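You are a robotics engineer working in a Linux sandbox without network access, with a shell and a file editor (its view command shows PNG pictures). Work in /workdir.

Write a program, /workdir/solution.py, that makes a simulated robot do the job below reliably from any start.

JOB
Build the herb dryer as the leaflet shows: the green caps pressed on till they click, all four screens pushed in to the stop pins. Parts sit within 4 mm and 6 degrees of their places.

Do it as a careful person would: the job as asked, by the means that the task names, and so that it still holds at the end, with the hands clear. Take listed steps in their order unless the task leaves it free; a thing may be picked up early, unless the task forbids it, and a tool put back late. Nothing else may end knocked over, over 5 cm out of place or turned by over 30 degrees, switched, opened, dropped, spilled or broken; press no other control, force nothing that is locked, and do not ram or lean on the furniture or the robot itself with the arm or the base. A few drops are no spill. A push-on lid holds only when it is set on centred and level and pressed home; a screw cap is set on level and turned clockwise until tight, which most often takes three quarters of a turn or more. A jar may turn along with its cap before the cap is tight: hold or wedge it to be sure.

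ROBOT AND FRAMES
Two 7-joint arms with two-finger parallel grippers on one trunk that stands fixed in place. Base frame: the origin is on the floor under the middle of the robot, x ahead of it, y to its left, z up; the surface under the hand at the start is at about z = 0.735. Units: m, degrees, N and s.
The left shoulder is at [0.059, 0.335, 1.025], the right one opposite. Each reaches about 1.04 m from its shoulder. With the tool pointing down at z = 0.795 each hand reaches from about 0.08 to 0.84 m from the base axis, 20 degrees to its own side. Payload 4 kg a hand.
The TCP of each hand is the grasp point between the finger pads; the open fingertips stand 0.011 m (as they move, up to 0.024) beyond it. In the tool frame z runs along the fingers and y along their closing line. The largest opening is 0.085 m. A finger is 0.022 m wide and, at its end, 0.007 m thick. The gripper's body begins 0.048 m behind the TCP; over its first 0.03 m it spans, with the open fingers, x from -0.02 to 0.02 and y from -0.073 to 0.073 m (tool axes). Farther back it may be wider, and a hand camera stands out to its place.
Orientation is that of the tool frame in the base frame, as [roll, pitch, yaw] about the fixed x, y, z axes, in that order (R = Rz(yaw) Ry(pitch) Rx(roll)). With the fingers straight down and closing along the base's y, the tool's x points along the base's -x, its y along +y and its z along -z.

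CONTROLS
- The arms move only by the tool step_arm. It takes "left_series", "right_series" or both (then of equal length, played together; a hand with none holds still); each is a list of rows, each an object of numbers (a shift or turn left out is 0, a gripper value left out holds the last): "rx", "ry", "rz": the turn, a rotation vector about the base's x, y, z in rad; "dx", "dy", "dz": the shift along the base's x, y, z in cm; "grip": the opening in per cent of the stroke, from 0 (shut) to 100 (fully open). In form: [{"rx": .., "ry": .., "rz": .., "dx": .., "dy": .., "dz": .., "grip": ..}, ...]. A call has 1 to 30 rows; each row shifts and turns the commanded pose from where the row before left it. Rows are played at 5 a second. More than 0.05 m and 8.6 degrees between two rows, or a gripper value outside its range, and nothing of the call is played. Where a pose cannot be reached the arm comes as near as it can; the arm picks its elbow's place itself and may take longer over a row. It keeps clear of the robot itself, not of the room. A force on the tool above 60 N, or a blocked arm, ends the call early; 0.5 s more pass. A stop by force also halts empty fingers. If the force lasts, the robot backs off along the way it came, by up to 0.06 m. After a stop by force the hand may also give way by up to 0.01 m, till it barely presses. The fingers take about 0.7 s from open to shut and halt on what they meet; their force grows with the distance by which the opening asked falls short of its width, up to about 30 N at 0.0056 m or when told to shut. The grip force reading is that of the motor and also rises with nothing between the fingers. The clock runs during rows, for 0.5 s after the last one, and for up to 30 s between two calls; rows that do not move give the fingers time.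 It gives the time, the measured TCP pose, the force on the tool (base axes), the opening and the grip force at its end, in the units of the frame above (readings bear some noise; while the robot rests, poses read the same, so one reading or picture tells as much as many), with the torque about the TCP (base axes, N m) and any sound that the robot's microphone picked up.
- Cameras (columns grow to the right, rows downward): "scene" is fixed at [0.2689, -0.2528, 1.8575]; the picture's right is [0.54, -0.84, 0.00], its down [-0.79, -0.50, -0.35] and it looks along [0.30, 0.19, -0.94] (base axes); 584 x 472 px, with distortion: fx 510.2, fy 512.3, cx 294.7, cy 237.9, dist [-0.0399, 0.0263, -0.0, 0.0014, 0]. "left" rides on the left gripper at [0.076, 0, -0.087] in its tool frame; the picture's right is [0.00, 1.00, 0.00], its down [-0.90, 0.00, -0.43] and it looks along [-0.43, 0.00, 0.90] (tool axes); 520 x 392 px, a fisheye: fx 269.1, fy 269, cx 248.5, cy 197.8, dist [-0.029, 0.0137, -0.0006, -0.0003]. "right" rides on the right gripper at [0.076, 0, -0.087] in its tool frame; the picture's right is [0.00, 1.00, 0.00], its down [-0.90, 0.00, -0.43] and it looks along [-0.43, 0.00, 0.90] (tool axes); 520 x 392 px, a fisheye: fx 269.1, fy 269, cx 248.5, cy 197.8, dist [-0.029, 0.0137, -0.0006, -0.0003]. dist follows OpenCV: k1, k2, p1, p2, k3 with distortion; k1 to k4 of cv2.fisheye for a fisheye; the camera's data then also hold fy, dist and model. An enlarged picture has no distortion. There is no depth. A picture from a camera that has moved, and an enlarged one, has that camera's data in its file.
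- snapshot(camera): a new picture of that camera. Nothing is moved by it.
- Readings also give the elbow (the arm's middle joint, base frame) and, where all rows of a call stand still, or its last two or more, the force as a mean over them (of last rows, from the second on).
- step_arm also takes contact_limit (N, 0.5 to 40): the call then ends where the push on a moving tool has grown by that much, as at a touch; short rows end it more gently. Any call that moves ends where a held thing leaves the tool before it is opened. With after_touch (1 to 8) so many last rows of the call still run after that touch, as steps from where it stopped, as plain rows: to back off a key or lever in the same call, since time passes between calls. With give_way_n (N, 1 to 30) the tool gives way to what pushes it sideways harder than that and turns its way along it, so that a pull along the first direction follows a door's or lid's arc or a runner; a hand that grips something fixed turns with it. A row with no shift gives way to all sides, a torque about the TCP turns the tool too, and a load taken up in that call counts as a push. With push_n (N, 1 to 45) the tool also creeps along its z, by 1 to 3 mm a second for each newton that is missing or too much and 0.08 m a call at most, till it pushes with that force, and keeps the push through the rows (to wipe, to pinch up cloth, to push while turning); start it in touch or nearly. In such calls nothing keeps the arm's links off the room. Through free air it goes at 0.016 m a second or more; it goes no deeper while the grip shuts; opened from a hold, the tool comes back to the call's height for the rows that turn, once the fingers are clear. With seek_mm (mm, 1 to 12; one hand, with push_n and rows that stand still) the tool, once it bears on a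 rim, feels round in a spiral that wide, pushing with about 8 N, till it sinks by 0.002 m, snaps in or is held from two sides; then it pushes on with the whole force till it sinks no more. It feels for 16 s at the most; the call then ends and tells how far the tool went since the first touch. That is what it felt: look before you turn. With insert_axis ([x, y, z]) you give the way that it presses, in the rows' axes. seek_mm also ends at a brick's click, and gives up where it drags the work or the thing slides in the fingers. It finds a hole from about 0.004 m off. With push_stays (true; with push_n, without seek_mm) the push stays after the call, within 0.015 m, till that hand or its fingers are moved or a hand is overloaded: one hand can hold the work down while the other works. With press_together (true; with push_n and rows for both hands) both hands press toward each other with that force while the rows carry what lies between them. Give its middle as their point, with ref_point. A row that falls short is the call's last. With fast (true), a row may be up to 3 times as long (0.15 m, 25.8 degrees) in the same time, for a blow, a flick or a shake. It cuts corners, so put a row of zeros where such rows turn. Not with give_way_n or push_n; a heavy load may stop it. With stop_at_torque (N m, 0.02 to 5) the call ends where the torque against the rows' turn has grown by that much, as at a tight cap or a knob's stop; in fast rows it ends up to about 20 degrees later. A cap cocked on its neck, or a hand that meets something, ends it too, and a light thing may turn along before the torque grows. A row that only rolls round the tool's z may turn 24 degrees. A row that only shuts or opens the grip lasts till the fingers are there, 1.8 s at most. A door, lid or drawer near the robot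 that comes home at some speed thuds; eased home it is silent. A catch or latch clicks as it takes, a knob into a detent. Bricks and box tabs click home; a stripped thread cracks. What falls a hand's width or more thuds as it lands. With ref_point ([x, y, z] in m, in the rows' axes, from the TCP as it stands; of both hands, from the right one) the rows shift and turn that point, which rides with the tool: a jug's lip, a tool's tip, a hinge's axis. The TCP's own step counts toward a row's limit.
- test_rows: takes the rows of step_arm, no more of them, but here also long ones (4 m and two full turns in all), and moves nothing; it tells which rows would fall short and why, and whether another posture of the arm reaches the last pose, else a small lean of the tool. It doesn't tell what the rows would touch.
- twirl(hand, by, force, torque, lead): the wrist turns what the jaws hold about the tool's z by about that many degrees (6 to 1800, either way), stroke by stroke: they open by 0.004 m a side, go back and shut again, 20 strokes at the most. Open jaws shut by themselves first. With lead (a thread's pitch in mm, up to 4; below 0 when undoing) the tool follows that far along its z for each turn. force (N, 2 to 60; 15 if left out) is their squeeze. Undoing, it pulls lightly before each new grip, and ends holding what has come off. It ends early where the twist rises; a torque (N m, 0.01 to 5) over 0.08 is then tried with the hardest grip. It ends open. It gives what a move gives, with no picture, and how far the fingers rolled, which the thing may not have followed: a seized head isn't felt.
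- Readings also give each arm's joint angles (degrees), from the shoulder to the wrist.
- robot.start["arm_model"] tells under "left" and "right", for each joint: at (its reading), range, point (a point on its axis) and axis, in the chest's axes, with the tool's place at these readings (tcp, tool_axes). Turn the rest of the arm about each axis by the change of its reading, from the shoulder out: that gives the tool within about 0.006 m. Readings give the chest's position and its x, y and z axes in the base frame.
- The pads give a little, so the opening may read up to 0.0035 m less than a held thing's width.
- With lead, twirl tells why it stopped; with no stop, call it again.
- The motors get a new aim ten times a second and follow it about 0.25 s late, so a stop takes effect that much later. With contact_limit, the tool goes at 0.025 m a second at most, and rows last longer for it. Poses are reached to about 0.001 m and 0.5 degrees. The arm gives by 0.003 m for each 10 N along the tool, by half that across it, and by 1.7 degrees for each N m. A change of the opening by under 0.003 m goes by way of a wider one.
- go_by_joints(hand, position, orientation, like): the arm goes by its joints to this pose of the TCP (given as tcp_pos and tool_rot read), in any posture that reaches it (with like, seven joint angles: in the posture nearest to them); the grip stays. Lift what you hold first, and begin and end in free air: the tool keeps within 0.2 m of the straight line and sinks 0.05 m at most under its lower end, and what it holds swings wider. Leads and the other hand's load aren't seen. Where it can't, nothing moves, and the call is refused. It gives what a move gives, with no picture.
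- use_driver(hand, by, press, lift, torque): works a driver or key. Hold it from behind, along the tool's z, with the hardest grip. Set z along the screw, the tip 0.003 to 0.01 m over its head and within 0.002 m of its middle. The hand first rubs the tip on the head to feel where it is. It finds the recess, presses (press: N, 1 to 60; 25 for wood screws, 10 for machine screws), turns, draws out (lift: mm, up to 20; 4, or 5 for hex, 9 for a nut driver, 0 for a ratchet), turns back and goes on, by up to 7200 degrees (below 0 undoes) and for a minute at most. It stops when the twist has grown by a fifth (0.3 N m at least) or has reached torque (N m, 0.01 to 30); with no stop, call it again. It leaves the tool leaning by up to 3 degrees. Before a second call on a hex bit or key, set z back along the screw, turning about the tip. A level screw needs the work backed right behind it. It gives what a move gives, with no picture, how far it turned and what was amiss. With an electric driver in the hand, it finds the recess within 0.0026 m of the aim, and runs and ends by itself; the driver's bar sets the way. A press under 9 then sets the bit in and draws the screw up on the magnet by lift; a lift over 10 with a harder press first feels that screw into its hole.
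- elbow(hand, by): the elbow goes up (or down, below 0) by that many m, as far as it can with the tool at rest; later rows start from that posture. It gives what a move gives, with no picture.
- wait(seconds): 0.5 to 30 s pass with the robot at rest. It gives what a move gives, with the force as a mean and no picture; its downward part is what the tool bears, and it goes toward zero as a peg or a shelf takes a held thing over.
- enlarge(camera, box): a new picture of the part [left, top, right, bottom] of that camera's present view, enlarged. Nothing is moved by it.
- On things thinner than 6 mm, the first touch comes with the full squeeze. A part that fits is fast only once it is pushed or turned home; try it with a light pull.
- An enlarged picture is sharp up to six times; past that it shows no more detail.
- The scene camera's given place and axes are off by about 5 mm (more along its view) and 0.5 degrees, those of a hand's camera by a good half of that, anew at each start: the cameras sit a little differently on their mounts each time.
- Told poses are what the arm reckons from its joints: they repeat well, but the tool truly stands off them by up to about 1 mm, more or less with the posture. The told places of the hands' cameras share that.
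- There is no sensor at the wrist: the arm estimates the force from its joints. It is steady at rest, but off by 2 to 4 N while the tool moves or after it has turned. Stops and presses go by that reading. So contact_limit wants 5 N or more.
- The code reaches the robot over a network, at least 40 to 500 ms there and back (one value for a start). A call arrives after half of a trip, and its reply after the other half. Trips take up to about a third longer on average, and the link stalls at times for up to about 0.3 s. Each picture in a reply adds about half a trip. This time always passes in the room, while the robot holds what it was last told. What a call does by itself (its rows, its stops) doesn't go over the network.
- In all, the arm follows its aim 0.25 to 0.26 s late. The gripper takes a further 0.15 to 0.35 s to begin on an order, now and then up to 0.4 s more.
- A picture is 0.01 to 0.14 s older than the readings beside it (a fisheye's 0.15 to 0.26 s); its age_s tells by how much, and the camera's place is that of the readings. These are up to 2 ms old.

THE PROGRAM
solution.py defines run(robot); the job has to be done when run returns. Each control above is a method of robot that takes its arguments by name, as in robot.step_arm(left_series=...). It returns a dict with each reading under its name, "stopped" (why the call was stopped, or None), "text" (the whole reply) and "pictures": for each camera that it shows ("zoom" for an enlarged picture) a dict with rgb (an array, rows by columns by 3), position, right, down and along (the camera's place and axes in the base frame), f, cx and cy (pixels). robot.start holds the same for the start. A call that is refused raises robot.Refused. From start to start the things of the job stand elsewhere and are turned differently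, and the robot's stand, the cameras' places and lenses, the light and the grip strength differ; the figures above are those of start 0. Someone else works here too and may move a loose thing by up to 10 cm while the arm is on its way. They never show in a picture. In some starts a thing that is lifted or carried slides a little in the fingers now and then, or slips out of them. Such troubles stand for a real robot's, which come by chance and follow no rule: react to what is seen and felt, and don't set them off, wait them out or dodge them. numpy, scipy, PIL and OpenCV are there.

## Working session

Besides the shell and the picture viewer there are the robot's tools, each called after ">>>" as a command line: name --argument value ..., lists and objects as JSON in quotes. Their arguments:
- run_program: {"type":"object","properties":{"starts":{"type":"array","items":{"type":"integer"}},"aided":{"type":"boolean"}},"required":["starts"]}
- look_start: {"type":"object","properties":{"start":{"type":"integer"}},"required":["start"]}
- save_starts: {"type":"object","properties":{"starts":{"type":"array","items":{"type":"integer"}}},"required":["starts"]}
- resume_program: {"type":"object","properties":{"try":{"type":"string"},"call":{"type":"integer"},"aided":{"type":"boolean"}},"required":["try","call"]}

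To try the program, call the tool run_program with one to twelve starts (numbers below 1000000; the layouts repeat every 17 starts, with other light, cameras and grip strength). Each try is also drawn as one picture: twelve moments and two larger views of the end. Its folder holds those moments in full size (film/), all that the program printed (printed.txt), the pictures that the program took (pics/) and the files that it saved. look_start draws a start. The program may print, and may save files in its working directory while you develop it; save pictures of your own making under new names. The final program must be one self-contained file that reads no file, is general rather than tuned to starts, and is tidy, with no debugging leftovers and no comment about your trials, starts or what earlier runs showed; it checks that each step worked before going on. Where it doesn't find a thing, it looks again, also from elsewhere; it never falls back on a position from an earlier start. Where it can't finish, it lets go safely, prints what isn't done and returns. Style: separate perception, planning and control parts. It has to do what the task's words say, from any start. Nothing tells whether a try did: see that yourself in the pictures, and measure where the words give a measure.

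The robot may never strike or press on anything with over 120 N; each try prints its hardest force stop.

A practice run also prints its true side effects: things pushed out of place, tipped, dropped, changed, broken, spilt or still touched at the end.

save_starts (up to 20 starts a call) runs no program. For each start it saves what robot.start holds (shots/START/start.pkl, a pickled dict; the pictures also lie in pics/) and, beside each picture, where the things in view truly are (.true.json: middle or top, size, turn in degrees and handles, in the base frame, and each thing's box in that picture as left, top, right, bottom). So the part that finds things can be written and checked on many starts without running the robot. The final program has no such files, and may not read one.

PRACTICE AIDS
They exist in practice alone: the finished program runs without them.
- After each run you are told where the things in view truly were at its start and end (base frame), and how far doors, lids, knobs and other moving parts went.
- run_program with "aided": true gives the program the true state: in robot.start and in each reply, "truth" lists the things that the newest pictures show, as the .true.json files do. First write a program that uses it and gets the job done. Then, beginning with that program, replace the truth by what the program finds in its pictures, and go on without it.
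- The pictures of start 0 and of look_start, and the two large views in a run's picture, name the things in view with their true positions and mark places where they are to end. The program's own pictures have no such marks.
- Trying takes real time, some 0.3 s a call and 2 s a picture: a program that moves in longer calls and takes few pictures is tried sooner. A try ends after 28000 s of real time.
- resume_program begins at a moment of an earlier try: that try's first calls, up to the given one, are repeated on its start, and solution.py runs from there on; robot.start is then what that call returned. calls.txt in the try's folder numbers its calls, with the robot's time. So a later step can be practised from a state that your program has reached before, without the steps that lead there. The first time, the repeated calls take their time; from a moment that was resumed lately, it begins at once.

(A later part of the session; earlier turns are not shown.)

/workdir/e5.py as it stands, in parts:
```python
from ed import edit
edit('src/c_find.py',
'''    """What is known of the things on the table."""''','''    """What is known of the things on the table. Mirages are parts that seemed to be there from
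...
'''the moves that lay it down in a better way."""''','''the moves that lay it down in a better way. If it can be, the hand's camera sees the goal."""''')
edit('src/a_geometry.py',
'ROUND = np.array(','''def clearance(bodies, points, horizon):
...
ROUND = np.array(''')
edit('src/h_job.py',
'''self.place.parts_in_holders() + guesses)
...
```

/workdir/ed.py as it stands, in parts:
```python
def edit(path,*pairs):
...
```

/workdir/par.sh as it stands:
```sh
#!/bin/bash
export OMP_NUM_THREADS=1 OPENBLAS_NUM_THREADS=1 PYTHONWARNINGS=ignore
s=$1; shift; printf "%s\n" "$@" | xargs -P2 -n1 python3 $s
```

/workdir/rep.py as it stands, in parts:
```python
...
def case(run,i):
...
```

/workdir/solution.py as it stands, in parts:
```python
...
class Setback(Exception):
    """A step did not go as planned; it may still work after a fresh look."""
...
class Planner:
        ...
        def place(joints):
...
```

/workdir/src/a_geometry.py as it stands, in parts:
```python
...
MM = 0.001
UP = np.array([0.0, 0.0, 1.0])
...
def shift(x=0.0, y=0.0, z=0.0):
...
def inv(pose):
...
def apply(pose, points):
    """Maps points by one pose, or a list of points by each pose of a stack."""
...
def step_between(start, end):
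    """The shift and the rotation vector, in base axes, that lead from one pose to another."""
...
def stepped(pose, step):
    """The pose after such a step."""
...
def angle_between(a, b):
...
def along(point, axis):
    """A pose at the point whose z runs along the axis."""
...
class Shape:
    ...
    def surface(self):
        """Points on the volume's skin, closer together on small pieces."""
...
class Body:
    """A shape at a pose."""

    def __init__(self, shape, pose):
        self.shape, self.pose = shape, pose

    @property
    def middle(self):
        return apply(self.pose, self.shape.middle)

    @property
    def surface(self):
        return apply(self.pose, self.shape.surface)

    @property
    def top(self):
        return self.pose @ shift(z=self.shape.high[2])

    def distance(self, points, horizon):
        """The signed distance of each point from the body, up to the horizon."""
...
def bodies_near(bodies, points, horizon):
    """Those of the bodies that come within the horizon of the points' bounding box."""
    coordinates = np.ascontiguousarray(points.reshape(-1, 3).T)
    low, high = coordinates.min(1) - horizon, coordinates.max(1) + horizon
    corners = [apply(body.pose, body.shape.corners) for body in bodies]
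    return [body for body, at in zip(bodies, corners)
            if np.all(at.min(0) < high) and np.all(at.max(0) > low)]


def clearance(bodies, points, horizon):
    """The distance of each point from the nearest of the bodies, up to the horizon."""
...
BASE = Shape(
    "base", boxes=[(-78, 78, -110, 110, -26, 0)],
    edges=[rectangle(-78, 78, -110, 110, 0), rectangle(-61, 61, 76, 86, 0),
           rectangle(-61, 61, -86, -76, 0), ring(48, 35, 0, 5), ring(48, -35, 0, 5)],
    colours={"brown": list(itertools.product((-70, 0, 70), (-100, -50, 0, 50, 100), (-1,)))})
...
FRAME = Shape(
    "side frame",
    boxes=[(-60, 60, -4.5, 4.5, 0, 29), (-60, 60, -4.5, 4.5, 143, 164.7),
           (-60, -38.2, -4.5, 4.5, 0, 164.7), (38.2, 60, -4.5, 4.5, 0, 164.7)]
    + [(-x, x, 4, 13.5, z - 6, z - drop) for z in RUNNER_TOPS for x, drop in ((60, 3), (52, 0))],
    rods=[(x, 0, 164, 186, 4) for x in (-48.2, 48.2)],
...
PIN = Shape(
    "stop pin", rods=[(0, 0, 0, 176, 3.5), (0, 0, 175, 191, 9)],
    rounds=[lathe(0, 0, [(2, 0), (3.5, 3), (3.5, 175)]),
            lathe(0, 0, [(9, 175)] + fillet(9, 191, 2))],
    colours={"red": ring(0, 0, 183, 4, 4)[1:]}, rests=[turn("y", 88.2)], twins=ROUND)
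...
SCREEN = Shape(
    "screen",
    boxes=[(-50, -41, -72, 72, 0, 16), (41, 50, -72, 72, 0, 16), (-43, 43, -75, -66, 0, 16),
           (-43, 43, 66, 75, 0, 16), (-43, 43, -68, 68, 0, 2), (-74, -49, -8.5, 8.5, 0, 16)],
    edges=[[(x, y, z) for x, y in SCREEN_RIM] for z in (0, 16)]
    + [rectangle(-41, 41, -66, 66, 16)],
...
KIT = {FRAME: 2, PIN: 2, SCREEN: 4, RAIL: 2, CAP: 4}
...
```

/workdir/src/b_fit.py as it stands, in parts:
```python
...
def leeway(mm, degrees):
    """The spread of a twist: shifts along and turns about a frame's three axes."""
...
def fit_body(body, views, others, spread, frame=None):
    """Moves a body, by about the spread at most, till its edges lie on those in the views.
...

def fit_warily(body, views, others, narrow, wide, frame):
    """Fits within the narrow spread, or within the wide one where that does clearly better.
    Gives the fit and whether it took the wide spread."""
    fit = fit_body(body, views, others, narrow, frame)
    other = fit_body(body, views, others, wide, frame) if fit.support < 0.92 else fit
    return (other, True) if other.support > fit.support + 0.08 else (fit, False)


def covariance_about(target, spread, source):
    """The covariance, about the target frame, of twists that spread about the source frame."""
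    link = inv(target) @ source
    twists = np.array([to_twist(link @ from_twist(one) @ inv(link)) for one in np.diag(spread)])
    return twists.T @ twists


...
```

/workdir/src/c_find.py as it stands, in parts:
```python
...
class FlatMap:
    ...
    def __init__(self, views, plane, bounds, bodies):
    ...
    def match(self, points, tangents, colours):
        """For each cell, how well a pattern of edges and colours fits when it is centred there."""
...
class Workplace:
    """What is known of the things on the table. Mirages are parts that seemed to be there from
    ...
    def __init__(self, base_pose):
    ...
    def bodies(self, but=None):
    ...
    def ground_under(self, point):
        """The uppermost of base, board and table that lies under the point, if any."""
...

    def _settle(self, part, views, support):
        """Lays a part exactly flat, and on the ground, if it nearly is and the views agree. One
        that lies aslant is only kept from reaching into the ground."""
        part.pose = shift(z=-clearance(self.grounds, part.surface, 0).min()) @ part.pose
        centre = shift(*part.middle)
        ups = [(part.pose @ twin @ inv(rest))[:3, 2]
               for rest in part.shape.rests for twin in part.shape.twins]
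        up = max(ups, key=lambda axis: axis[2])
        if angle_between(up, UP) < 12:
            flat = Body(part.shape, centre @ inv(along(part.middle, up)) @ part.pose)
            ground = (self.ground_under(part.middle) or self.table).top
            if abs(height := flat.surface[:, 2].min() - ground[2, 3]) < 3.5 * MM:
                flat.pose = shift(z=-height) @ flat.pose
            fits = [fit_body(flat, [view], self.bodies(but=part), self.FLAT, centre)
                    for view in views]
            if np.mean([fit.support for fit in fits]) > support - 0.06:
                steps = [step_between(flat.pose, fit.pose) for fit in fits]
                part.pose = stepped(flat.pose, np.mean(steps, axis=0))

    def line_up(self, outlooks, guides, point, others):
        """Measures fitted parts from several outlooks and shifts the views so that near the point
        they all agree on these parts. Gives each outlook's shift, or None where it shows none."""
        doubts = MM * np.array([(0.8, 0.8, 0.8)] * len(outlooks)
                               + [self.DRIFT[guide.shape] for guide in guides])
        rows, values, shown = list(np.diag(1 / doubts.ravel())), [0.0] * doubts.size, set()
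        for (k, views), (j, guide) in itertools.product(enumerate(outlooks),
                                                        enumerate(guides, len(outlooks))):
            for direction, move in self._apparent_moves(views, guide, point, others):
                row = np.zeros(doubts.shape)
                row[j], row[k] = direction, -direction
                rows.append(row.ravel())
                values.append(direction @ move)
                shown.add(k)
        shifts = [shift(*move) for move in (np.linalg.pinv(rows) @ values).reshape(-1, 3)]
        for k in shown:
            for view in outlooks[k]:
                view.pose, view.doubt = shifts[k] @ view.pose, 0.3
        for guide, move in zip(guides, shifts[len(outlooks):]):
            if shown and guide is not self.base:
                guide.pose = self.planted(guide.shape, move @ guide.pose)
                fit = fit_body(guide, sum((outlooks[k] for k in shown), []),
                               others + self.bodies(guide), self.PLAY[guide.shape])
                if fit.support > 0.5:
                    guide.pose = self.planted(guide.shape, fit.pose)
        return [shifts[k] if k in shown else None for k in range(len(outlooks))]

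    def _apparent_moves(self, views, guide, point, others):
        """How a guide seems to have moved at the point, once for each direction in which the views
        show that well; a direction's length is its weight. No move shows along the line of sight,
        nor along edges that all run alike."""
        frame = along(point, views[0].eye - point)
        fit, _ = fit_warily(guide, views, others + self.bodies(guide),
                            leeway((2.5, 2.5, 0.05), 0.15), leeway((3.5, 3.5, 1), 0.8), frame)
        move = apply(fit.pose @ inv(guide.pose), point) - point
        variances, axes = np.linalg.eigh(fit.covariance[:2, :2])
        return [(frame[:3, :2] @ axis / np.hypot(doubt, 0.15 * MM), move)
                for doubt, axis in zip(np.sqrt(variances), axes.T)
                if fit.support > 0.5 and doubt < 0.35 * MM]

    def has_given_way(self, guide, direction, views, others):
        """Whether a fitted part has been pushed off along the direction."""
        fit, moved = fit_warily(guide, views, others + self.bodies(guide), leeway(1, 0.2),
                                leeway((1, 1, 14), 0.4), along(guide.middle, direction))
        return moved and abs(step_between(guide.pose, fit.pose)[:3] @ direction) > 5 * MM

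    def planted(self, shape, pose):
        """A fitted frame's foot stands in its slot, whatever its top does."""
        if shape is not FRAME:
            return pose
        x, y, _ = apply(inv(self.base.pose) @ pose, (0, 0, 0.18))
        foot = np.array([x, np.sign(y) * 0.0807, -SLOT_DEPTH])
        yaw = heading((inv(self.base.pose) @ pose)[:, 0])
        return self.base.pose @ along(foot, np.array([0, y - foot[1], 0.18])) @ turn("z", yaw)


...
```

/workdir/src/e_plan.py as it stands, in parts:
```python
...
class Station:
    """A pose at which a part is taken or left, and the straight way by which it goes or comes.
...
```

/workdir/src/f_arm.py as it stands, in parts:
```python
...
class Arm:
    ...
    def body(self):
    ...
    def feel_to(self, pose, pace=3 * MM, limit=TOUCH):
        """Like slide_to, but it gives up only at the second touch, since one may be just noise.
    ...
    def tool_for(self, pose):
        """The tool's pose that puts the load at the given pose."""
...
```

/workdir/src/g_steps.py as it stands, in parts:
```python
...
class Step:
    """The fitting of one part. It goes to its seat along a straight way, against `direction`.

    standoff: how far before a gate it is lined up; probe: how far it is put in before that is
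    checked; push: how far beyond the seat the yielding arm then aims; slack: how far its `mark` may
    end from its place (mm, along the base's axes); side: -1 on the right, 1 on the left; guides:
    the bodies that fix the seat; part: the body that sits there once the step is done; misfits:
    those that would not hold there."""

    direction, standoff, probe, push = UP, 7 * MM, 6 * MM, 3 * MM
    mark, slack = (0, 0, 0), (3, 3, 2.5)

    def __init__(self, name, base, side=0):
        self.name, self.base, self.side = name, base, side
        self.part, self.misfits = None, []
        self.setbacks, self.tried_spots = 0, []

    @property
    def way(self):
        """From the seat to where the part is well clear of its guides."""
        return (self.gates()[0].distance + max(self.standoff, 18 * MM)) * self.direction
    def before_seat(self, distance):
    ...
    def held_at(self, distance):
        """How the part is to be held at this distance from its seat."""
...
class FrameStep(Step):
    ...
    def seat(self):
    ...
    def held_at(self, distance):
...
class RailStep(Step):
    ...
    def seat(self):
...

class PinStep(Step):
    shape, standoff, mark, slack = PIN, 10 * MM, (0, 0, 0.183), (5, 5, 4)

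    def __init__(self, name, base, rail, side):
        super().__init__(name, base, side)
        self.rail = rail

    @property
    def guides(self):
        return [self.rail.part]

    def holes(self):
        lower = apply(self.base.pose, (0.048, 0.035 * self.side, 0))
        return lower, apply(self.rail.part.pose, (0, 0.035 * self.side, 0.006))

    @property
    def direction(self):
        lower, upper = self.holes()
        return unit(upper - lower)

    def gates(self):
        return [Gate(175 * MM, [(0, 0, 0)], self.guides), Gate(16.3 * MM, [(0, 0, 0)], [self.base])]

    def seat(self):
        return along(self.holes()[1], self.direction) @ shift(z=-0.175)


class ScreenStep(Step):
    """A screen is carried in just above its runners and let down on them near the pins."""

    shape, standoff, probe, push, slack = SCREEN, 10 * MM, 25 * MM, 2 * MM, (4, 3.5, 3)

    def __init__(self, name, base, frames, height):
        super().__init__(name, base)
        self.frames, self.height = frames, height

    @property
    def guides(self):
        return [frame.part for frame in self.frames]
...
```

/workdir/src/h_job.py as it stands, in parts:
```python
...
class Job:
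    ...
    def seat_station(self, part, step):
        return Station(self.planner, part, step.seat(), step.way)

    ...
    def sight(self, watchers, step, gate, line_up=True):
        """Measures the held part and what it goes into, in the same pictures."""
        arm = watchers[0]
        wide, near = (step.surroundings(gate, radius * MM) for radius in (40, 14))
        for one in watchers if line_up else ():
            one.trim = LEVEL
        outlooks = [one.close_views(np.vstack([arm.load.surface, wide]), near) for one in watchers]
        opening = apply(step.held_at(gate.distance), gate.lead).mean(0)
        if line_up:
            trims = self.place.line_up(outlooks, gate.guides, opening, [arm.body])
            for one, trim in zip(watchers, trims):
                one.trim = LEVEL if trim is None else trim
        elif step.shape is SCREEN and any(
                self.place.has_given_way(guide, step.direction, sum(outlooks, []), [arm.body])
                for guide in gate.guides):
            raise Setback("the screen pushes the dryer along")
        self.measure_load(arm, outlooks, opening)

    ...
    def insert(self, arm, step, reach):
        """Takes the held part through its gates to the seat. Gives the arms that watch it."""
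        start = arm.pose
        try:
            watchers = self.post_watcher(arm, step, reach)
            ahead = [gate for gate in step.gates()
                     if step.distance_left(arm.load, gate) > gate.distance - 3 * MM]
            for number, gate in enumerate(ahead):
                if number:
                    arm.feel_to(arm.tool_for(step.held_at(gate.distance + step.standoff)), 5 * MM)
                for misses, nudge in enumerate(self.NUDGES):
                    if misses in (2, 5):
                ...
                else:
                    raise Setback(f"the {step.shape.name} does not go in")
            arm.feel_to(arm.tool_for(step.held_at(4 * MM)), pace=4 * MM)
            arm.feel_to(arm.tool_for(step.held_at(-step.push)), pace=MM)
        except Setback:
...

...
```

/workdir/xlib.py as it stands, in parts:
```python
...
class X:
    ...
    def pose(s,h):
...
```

```bash
cd /workdir && python3 - <<'E'
from ed import edit
edit('src/c_find.py',('    def _settle(self, part, views, support):','    def line_up'),
'''    def _settle(self, part, views, support):
        """Lays a part exactly flat, and on the ground, if it nearly is and either the views agree
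        or there is nothing else that it could rest on. One that lies aslant is only kept from
        reaching into the ground."""
        others, centre = self.bodies(but=part), shift(*part.middle)
        ups = [(part.pose @ twin @ inv(rest))[:3, 2]
               for rest in part.shape.rests for twin in part.shape.twins]
        up = max(ups, key=lambda axis: axis[2])
        if angle_between(up, UP) < 12:
            flat = Body(part.shape, centre @ inv(along(part.middle, up)) @ part.pose)
            ground = self.ground_under(part.middle) or self.table
            height = flat.surface[:, 2].min() - ground.top[2, 3]
            alone = (height < 8 * MM
                     and all(self.ground_under(point) is ground for point in flat.corners)
                     and clearance(others, flat.surface + (2 * MM - height) * UP, MM).min() == MM)
            if alone or abs(height) < 3.5 * MM:
                flat.pose = shift(z=-height) @ flat.pose
            fits = [fit_body(flat, [view], others, self.FLAT, centre) for view in views]
            if alone or np.mean([fit.support for fit in fits]) > support - 0.06:
                steps = [step_between(flat.pose, fit.pose) for fit in fits]
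                part.pose = stepped(flat.pose, np.mean(steps, axis=0))
        part.pose = shift(z=-clearance(self.grounds, part.surface, 0).min()) @ part.pose

''',
'            if alone or abs(height) < 3.5 * MM:','            if alone or height < 3.5 * MM:')
edit('src/a_geometry.py','''    @property
    def top(self):''','''    @property
    def corners(self):
        return apply(self.pose, self.shape.corners)

    @property
    def top(self):''',
'''    corners = [apply(body.pose, body.shape.corners) for body in bodies]
    return [body for body, at in zip(bodies, corners)
            if np.all(at.min(0) < high) and np.all(at.max(0) > low)]''',
'''    return [body for body in bodies
            if np.all((corners := body.corners).min(0) < high) and np.all(corners.max(0) > low)]''')
edit('src/g_steps.py',('    standoff: how far before','    def __init__(self, name, base, side=0)'),
'''    standoff: how far before a gate it is lined up; probe: how far it is put in before that is
    checked; end: how far before the seat it is let go (below 0, the yielding arm aims beyond it);
    slack: how far its `mark` may end from its place (mm, along the base's axes); side: -1 on the
    right, 1 on the left; guides: the bodies that fix the seat; part: the body that sits there once
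    the step is done; misfits: those that would not hold there."""

    direction, standoff, probe, end = UP, 7 * MM, 6 * MM, -3 * MM
    mark, slack = (0, 0, 0), (3, 3, 2.5)

''',
'''class PinStep(Step):
    shape, standoff, mark, slack = PIN, 10 * MM, (0, 0, 0.183), (5, 5, 4)
''','''class PinStep(Step):
    """Once a pin is in both its holes, it slides the last bit by itself."""

    shape, standoff, end = PIN, 10 * MM, 8 * MM
    mark, slack = (0, 0, 0.183), (5, 5, 4)
''','shape, standoff, probe, push, slack = SCREEN, 10 * MM, 25 * MM, 2 * MM,','shape, standoff, probe, end, slack = SCREEN, 10 * MM, 25 * MM, -2 * MM,')
edit('src/h_job.py','''        return Station(self.planner, part, step.seat(), step.way)''',
'''        short = max(step.end, 0)
        return Station(self.planner, part, step.before_seat(short),
                       step.way - short * step.direction)''',
'''            arm.feel_to(arm.tool_for(step.held_at(4 * MM)), pace=4 * MM)
            arm.feel_to(arm.tool_for(step.held_at(-step.push)), pace=MM)''',
'''            arm.feel_to(arm.tool_for(step.held_at(max(step.end, 4 * MM))), pace=4 * MM)
            arm.feel_to(arm.tool_for(step.held_at(step.end)), pace=MM)''')
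E
grep -n "push\b" src/*.py | head; (OMP_NUM_THREADS=1 timeout 560 python3 t24.py pin 1 12 > /tmp/a.txt & OMP_NUM_THREADS=1 timeout 560 python3 t24.py pin 2 12 > /tmp/b.txt; wait; cat /tmp/a.txt /tmp/b.txt)
```

```text
src/f_arm.py:94:        """Goes straight to a pose, by `pace` a row, and tells whether it got there before the push
src/f_arm.py:137:        """Takes the push off the tool, opens the fingers and draws them back."""
8 left stop pin (-0.04,0.46) yaw346 rest0 gap75 pin:l28v>60^,8,c12s1.0(1s)
1 left stop pin (0.09,-0.44) yaw190 rest0 gap88 pin:r28v>60^,8,c13s1.0(0s)
14 right stop pin (-0.18,0.14) yaw307 rest0 gap5 pin:l15>2,14,c6s0.0 pin:l28v>60^,8,c12s1.0(4s)
3 left stop pin (-0.18,0.31) yaw59 rest0 gap14 pin:l13v>13v,11,c11s0.0 pin:l28v>60^,8,c12s1.0(5s)
2 right stop pin (-0.07,-0.47) yaw94 rest0 gap26 pin:r2>2,14,c5s0.0 pin:r28v>60^,8,c12s1.0(3s)
9 right stop pin (0.12,-0.25) yaw92 rest0 gap27 pin:r17^>17^,8,c8s0.0 pin:r28v>60^,8,c12s1.0(4s)
5 right stop pin (-0.04,-0.41) yaw176 rest0 gap37 pin:r40v>60^,8,c15s1.0(0s)
9 right stop pin (-0.16,0.01) yaw283 rest0 gap28 pin:l15>15,14,c7s0.0 pin:r28v>60^,8,c12s1.0(4s)
16 right stop pin (-0.14,0.47) yaw273 rest0 gap20 pin:l17v>17v,15,c8s0.0 pin:l28v>60^,8,c13s1.0(6s)
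13 right stop pin (-0.04,-0.46) yaw178 rest0 gap90 pin:r2>2,14,c6s0.0 pin:r28v>60^,8,c12s1.0(5s)
10 left stop pin (-0.13,0.39) yaw6 rest0 gap33 pin:l28v>60^,8,c13s1.0(0s)
13 right stop pin (-0.18,0.44) yaw194 rest0 gap90 pin:l17v>17v,15,c6s0.0 pin:r28v>60^,8,c12s1.0(6s)
14 right stop pin (-0.01,0.22) yaw68 rest0 gap14 pin:l2>2,14,c7s0.0 pin:r28v>60^,8,c12s1.0(5s)
14 right stop pin (-0.15,-0.06) yaw241 rest0 gap9 pin:l15>2,14,c10s0.0 pin:l28v>60^,8,c12s1.0(3s)
16 right stop pin (-0.10,0.41) yaw170 rest0 gap31 pin:l22v>17v,15,c7s0.0 pin:r28v>60^,8,c12s1.0(10s)
9 left stop pin (0.11,0.09) yaw276 rest0 gap16 NONE(7s)
13 right stop pin (-0.01,-0.37) yaw7 rest0 gap5 pin:r2>2,14,c6s0.0 pin:r28v>60^,8,c12s1.0(6s)
14 left stop pin (-0.04,0.45) yaw82 rest0 gap7 pin:l2>2,14,c6s0.0 pin:l28v>60^,8,c12s1.0(6s)
1 left stop pin (-0.11,-0.47) yaw298 rest0 gap41 pin:r32v>60^,16,c10s1.0(1s)
8 right stop pin (-0.18,0.46) yaw161 rest0 gap74 pin:l17v>17v,15,c10s0.0 pin:r28v>60^,8,c12s1.0(7s)
4 right stop pin (-0.18,-0.11) yaw132 rest0 gap22 pin:r28v>60^,13,c10s1.0(0s)
13 left stop pin (-0.11,0.39) yaw346 rest0 gap7 NONE(10s)
4 right stop pin (0.05,-0.43) yaw352 rest0 gap57 pin:r17^>17^,15,c6s0.0 pin:r28v>60^,8,c12s1.0(3s)
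13 left stop pin (-0.07,0.46) yaw218 rest0 gap41 pin:l15>2,14,c7s0.0 pin:r28v>60^,8,c12s1.0(8s)
```

```bash
cd /workdir && cat > t39.py <<'E'
from rep import *
import re
for run in [['018_start29','018_start20','018_start30'],['018_start27','018_start24','018_start43']][int(sys.argv[1])]:
    F=fits(run);out=[]
    calls=[int(re.match(r'\[(\d+)',l)[1]) for l in open(f'runs/{run}/log.txt') if 'PASS_GATE ->' in l]
    for k in calls:
        ids=[i for i,r in F.items() if k-1<=r['call']<=k and r['shape']=='screen']
        if not ids: continue
        i=max(ids,key=lambda i:len(F[i]['views']))
        try: r,b,V,O=case(run,i)
        except KeyError: continue
        w=Workplace([o for o in O if o.shape is BASE][0].pose);w.fitted=[o for o in O if o.shape in KIT];w.loose=[b];H=[o for o in O if o.shape.name=='gripper']
        for g in w.fitted:
            if g.shape is FRAME:
                S=[]
                def fb(*a): x=fit_body(*a);S.append(f'{x.support:.2f}@{(x.pose[0,3]-a[0].pose[0,3])*1000:.0f}');return x
                dev.fit_body=fb;out.append(f"{k}:{w.has_given_way(g,np.array([-1.,0,0]),V,H)} {' '.join(S)} |")
    print(run,*out,flush=True)
E
./par.sh t39.py 0 1; grep -E "truth (dryer|side)" runs/018_start29/log.txt | tail -22 | head -14
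```

```text
018_start29 671:False 0.16@1 0.08@20 | 671:False 0.27@1 0.10@11 | 869:False 0.56@-0 0.57@-8 | 869:True 0.08@-0 0.21@-15 | 1138:False 0.13@1 0.17@5 | 1138:False 0.25@-0 0.23@10 | 1269:False 0.33@-0 0.33@-0 | 1269:False 0.05@-0 0.09@47 |
018_start27 720:False 0.53@1 0.47@1 | 720:False 0.92@-0 | 769:False 0.88@-0 0.89@-0 | 769:False 0.78@-0 0.79@-0 | 824:False 0.81@-0 0.84@-0 | 824:False 0.74@1 0.78@1 | 882:False 0.87@-1 0.90@-1 | 882:False 0.81@1 0.79@1 |
018_start20 689:False 0.74@2 0.75@11 | 689:False 0.84@-0 0.86@-0 | 746:False 0.84@-1 0.84@-1 | 746:False 0.83@-0 0.84@-0 | 800:False 0.82@-0 0.83@-0 | 800:False 0.89@-0 0.90@-0 | 879:False 0.87@2 0.66@2 | 879:False 0.86@0 0.86@-0 |
018_start24 868:False 0.75@1 0.78@2 | 868:False 0.94@-0 | 919:False 0.91@-0 0.92@-0 | 919:False 0.87@-0 0.86@-0 | 976:False 0.90@-1 0.90@-1 | 976:False 0.79@0 0.84@0 | 1060:False 0.90@-0 0.90@-0 | 1060:False 0.93@0 |
018_start30 806:False 0.79@0 0.82@1 | 806:False 0.68@-0 0.62@-0 | 856:False 0.81@0 0.83@0 | 856:False 0.76@1 0.68@0 | 911:False 0.77@-0 0.73@-1 | 911:False 0.93@-0 | 966:False 0.87@-0 0.87@-0 | 966:False 0.82@0 0.83@0 |
018_start43 718:False 0.83@-0 0.84@0 | 718:False 0.73@0 0.71@0 | 772:False 0.85@-0 0.85@-0 | 772:False 0.78@-0 0.79@-0 | 826:False 0.93@-0 | 826:False 0.81@-0 0.83@-0 | 879:False 0.94@-0 | 879:False 0.82@-0 0.80@-0 |
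[872 1787s]   truth side frame (0.673, 0.093, 0.843) -90.0 6
[872 1787s]   truth side frame (0.673, -0.059, 0.843) 90.0 6
[872 1787s]   truth dryer base (0.663, 0.017, 0.755) -90.0 6
[873 1789s]   truth side frame (0.677, 0.093, 0.842) -90.0 6
[873 1789s]   truth side frame (0.678, -0.059, 0.842) 90.0 6
[873 1789s]   truth dryer base (0.668, 0.017, 0.754) -90.0 6
[874 1790s]   truth side frame (0.677, 0.093, 0.842) -90.0 5
[874 1790s]   truth dryer base (0.669, 0.017, 0.754) -90.0 5
[876 1793s]   truth side frame (0.677, 0.094, 0.842) -90.0 5
[876 1793s]   truth side frame (0.678, -0.059, 0.842) 90.0 5
[964 2000s]   truth side frame (0.674, 0.093, 0.843) -90.0 3
[964 2000s]   truth side frame (0.674, -0.059, 0.843) 90.0 3
[964 2000s]   truth dryer base (0.668, 0.017, 0.755) -90.0 3
[965 2002s]   truth side frame (0.678, 0.093, 0.842) -90.0 5
```

```bash
cd /workdir && timeout 570 ./par.sh fake.py 3 2
```

```text
2 clock 1517 pics 293 swings 329 cpu 227 fra:r15v>15v,29,c6|67 fra:l15v>15v,29,c6|56 rai:l30v>30v,15,c11|76 rai:l30>0,16,c13|67 cap:r15v>15v,12,c9|72h0.5 cap:l15v>15v,12,c8|87h0.5 cap:r15v>15v,12,c7|64h0.6 cap:l15v>15v,12,c6|34 pin:r30v>30v,15,c9|71h0.5 pin:l30v>30v,15,c9|57 scr:l30v>30v,18,c9|88 scr:l15^>15^,17,c9|80 scr:l15^>15^,18,c7 [foot 3] [route 3 35s]|80 scr:r30^>30^,18,c10 [foot 2] [route 4 42s]|72 The herb dryer is built.
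3 clock 1677 pics 280 swings 354 cpu 265 fra:r15v>15v,29,c4|67 fra:l1>0,26,c5|79 rai:r15v>15v,17,c6|52 rai:r15v>15v,17,c5|44 cap:r0>0,11,c7|95 cap:l15v>15v,12,c9|36 cap:r0>0,12,c6|83 cap:l15v>15v,12,c7|32 pin:r15^>15^,16,c7|52 pin:l15^>15^,16,c8(16s)|52 scr:l30v>30v,18,c12 [foot 5] [route 3 23s]|88 scr:l30^>30^,18,c12 [foot 5] [route 2 25s]|81 scr:r15^>15^,18,c9|85h0.5 scr:r15^>15^,19,c7*(18s) scr:l30^>30^,18,c9 [z1.33L] [route 4 17s]|81 The herb dryer is built.
```

```bash
cd /workdir && python3 - <<'E'
from ed import edit
edit('src/c_find.py',('    def has_given_way','    def planted'),
'''    def has_given_way(self, guides, views, others):
        """Whether fitted parts no longer show where they stood."""
        fits = [fit_body(guide, views, others + self.bodies(guide), leeway(1, 0.2))
                for guide in guides]
        return np.mean([fit.support for fit in fits]) < 0.4

''',
'''        fit, _ = fit_warily(guide, views, others + self.bodies(guide),
                            leeway''','''        fit = fit_warily(guide, views, others + self.bodies(guide),
                         leeway''')
edit('src/b_fit.py',('def fit_warily','def covariance_about'),
'''def fit_warily(body, views, others, narrow, wide, frame):
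    """Fits within the narrow spread, or within the wide one where that does clearly better."""
    fit = fit_body(body, views, others, narrow, frame)
    other = fit_body(body, views, others, wide, frame) if fit.support < 0.92 else fit
    return other if other.support > fit.support + 0.08 else fit


''')
edit('src/h_job.py',('        elif step.shape is SCREEN and any(','            raise Setback("the screen pushes'),
'''        elif (step.shape is SCREEN
              and self.place.has_given_way(gate.guides, sum(outlooks, []), [arm.body])):
''')
E
grep -n fit_warily src/*.py; ./build.sh 5; python3 -m pyflakes solution.py 2>/dev/null | head; cp -r src /tmp/src_019
```

```text
src/b_fit.py:213:def fit_warily(body, views, others, narrow, wide, frame):
src/c_find.py:311:        fit = fit_warily(guide, views, others + self.bodies(guide),
2573 solution.py
```

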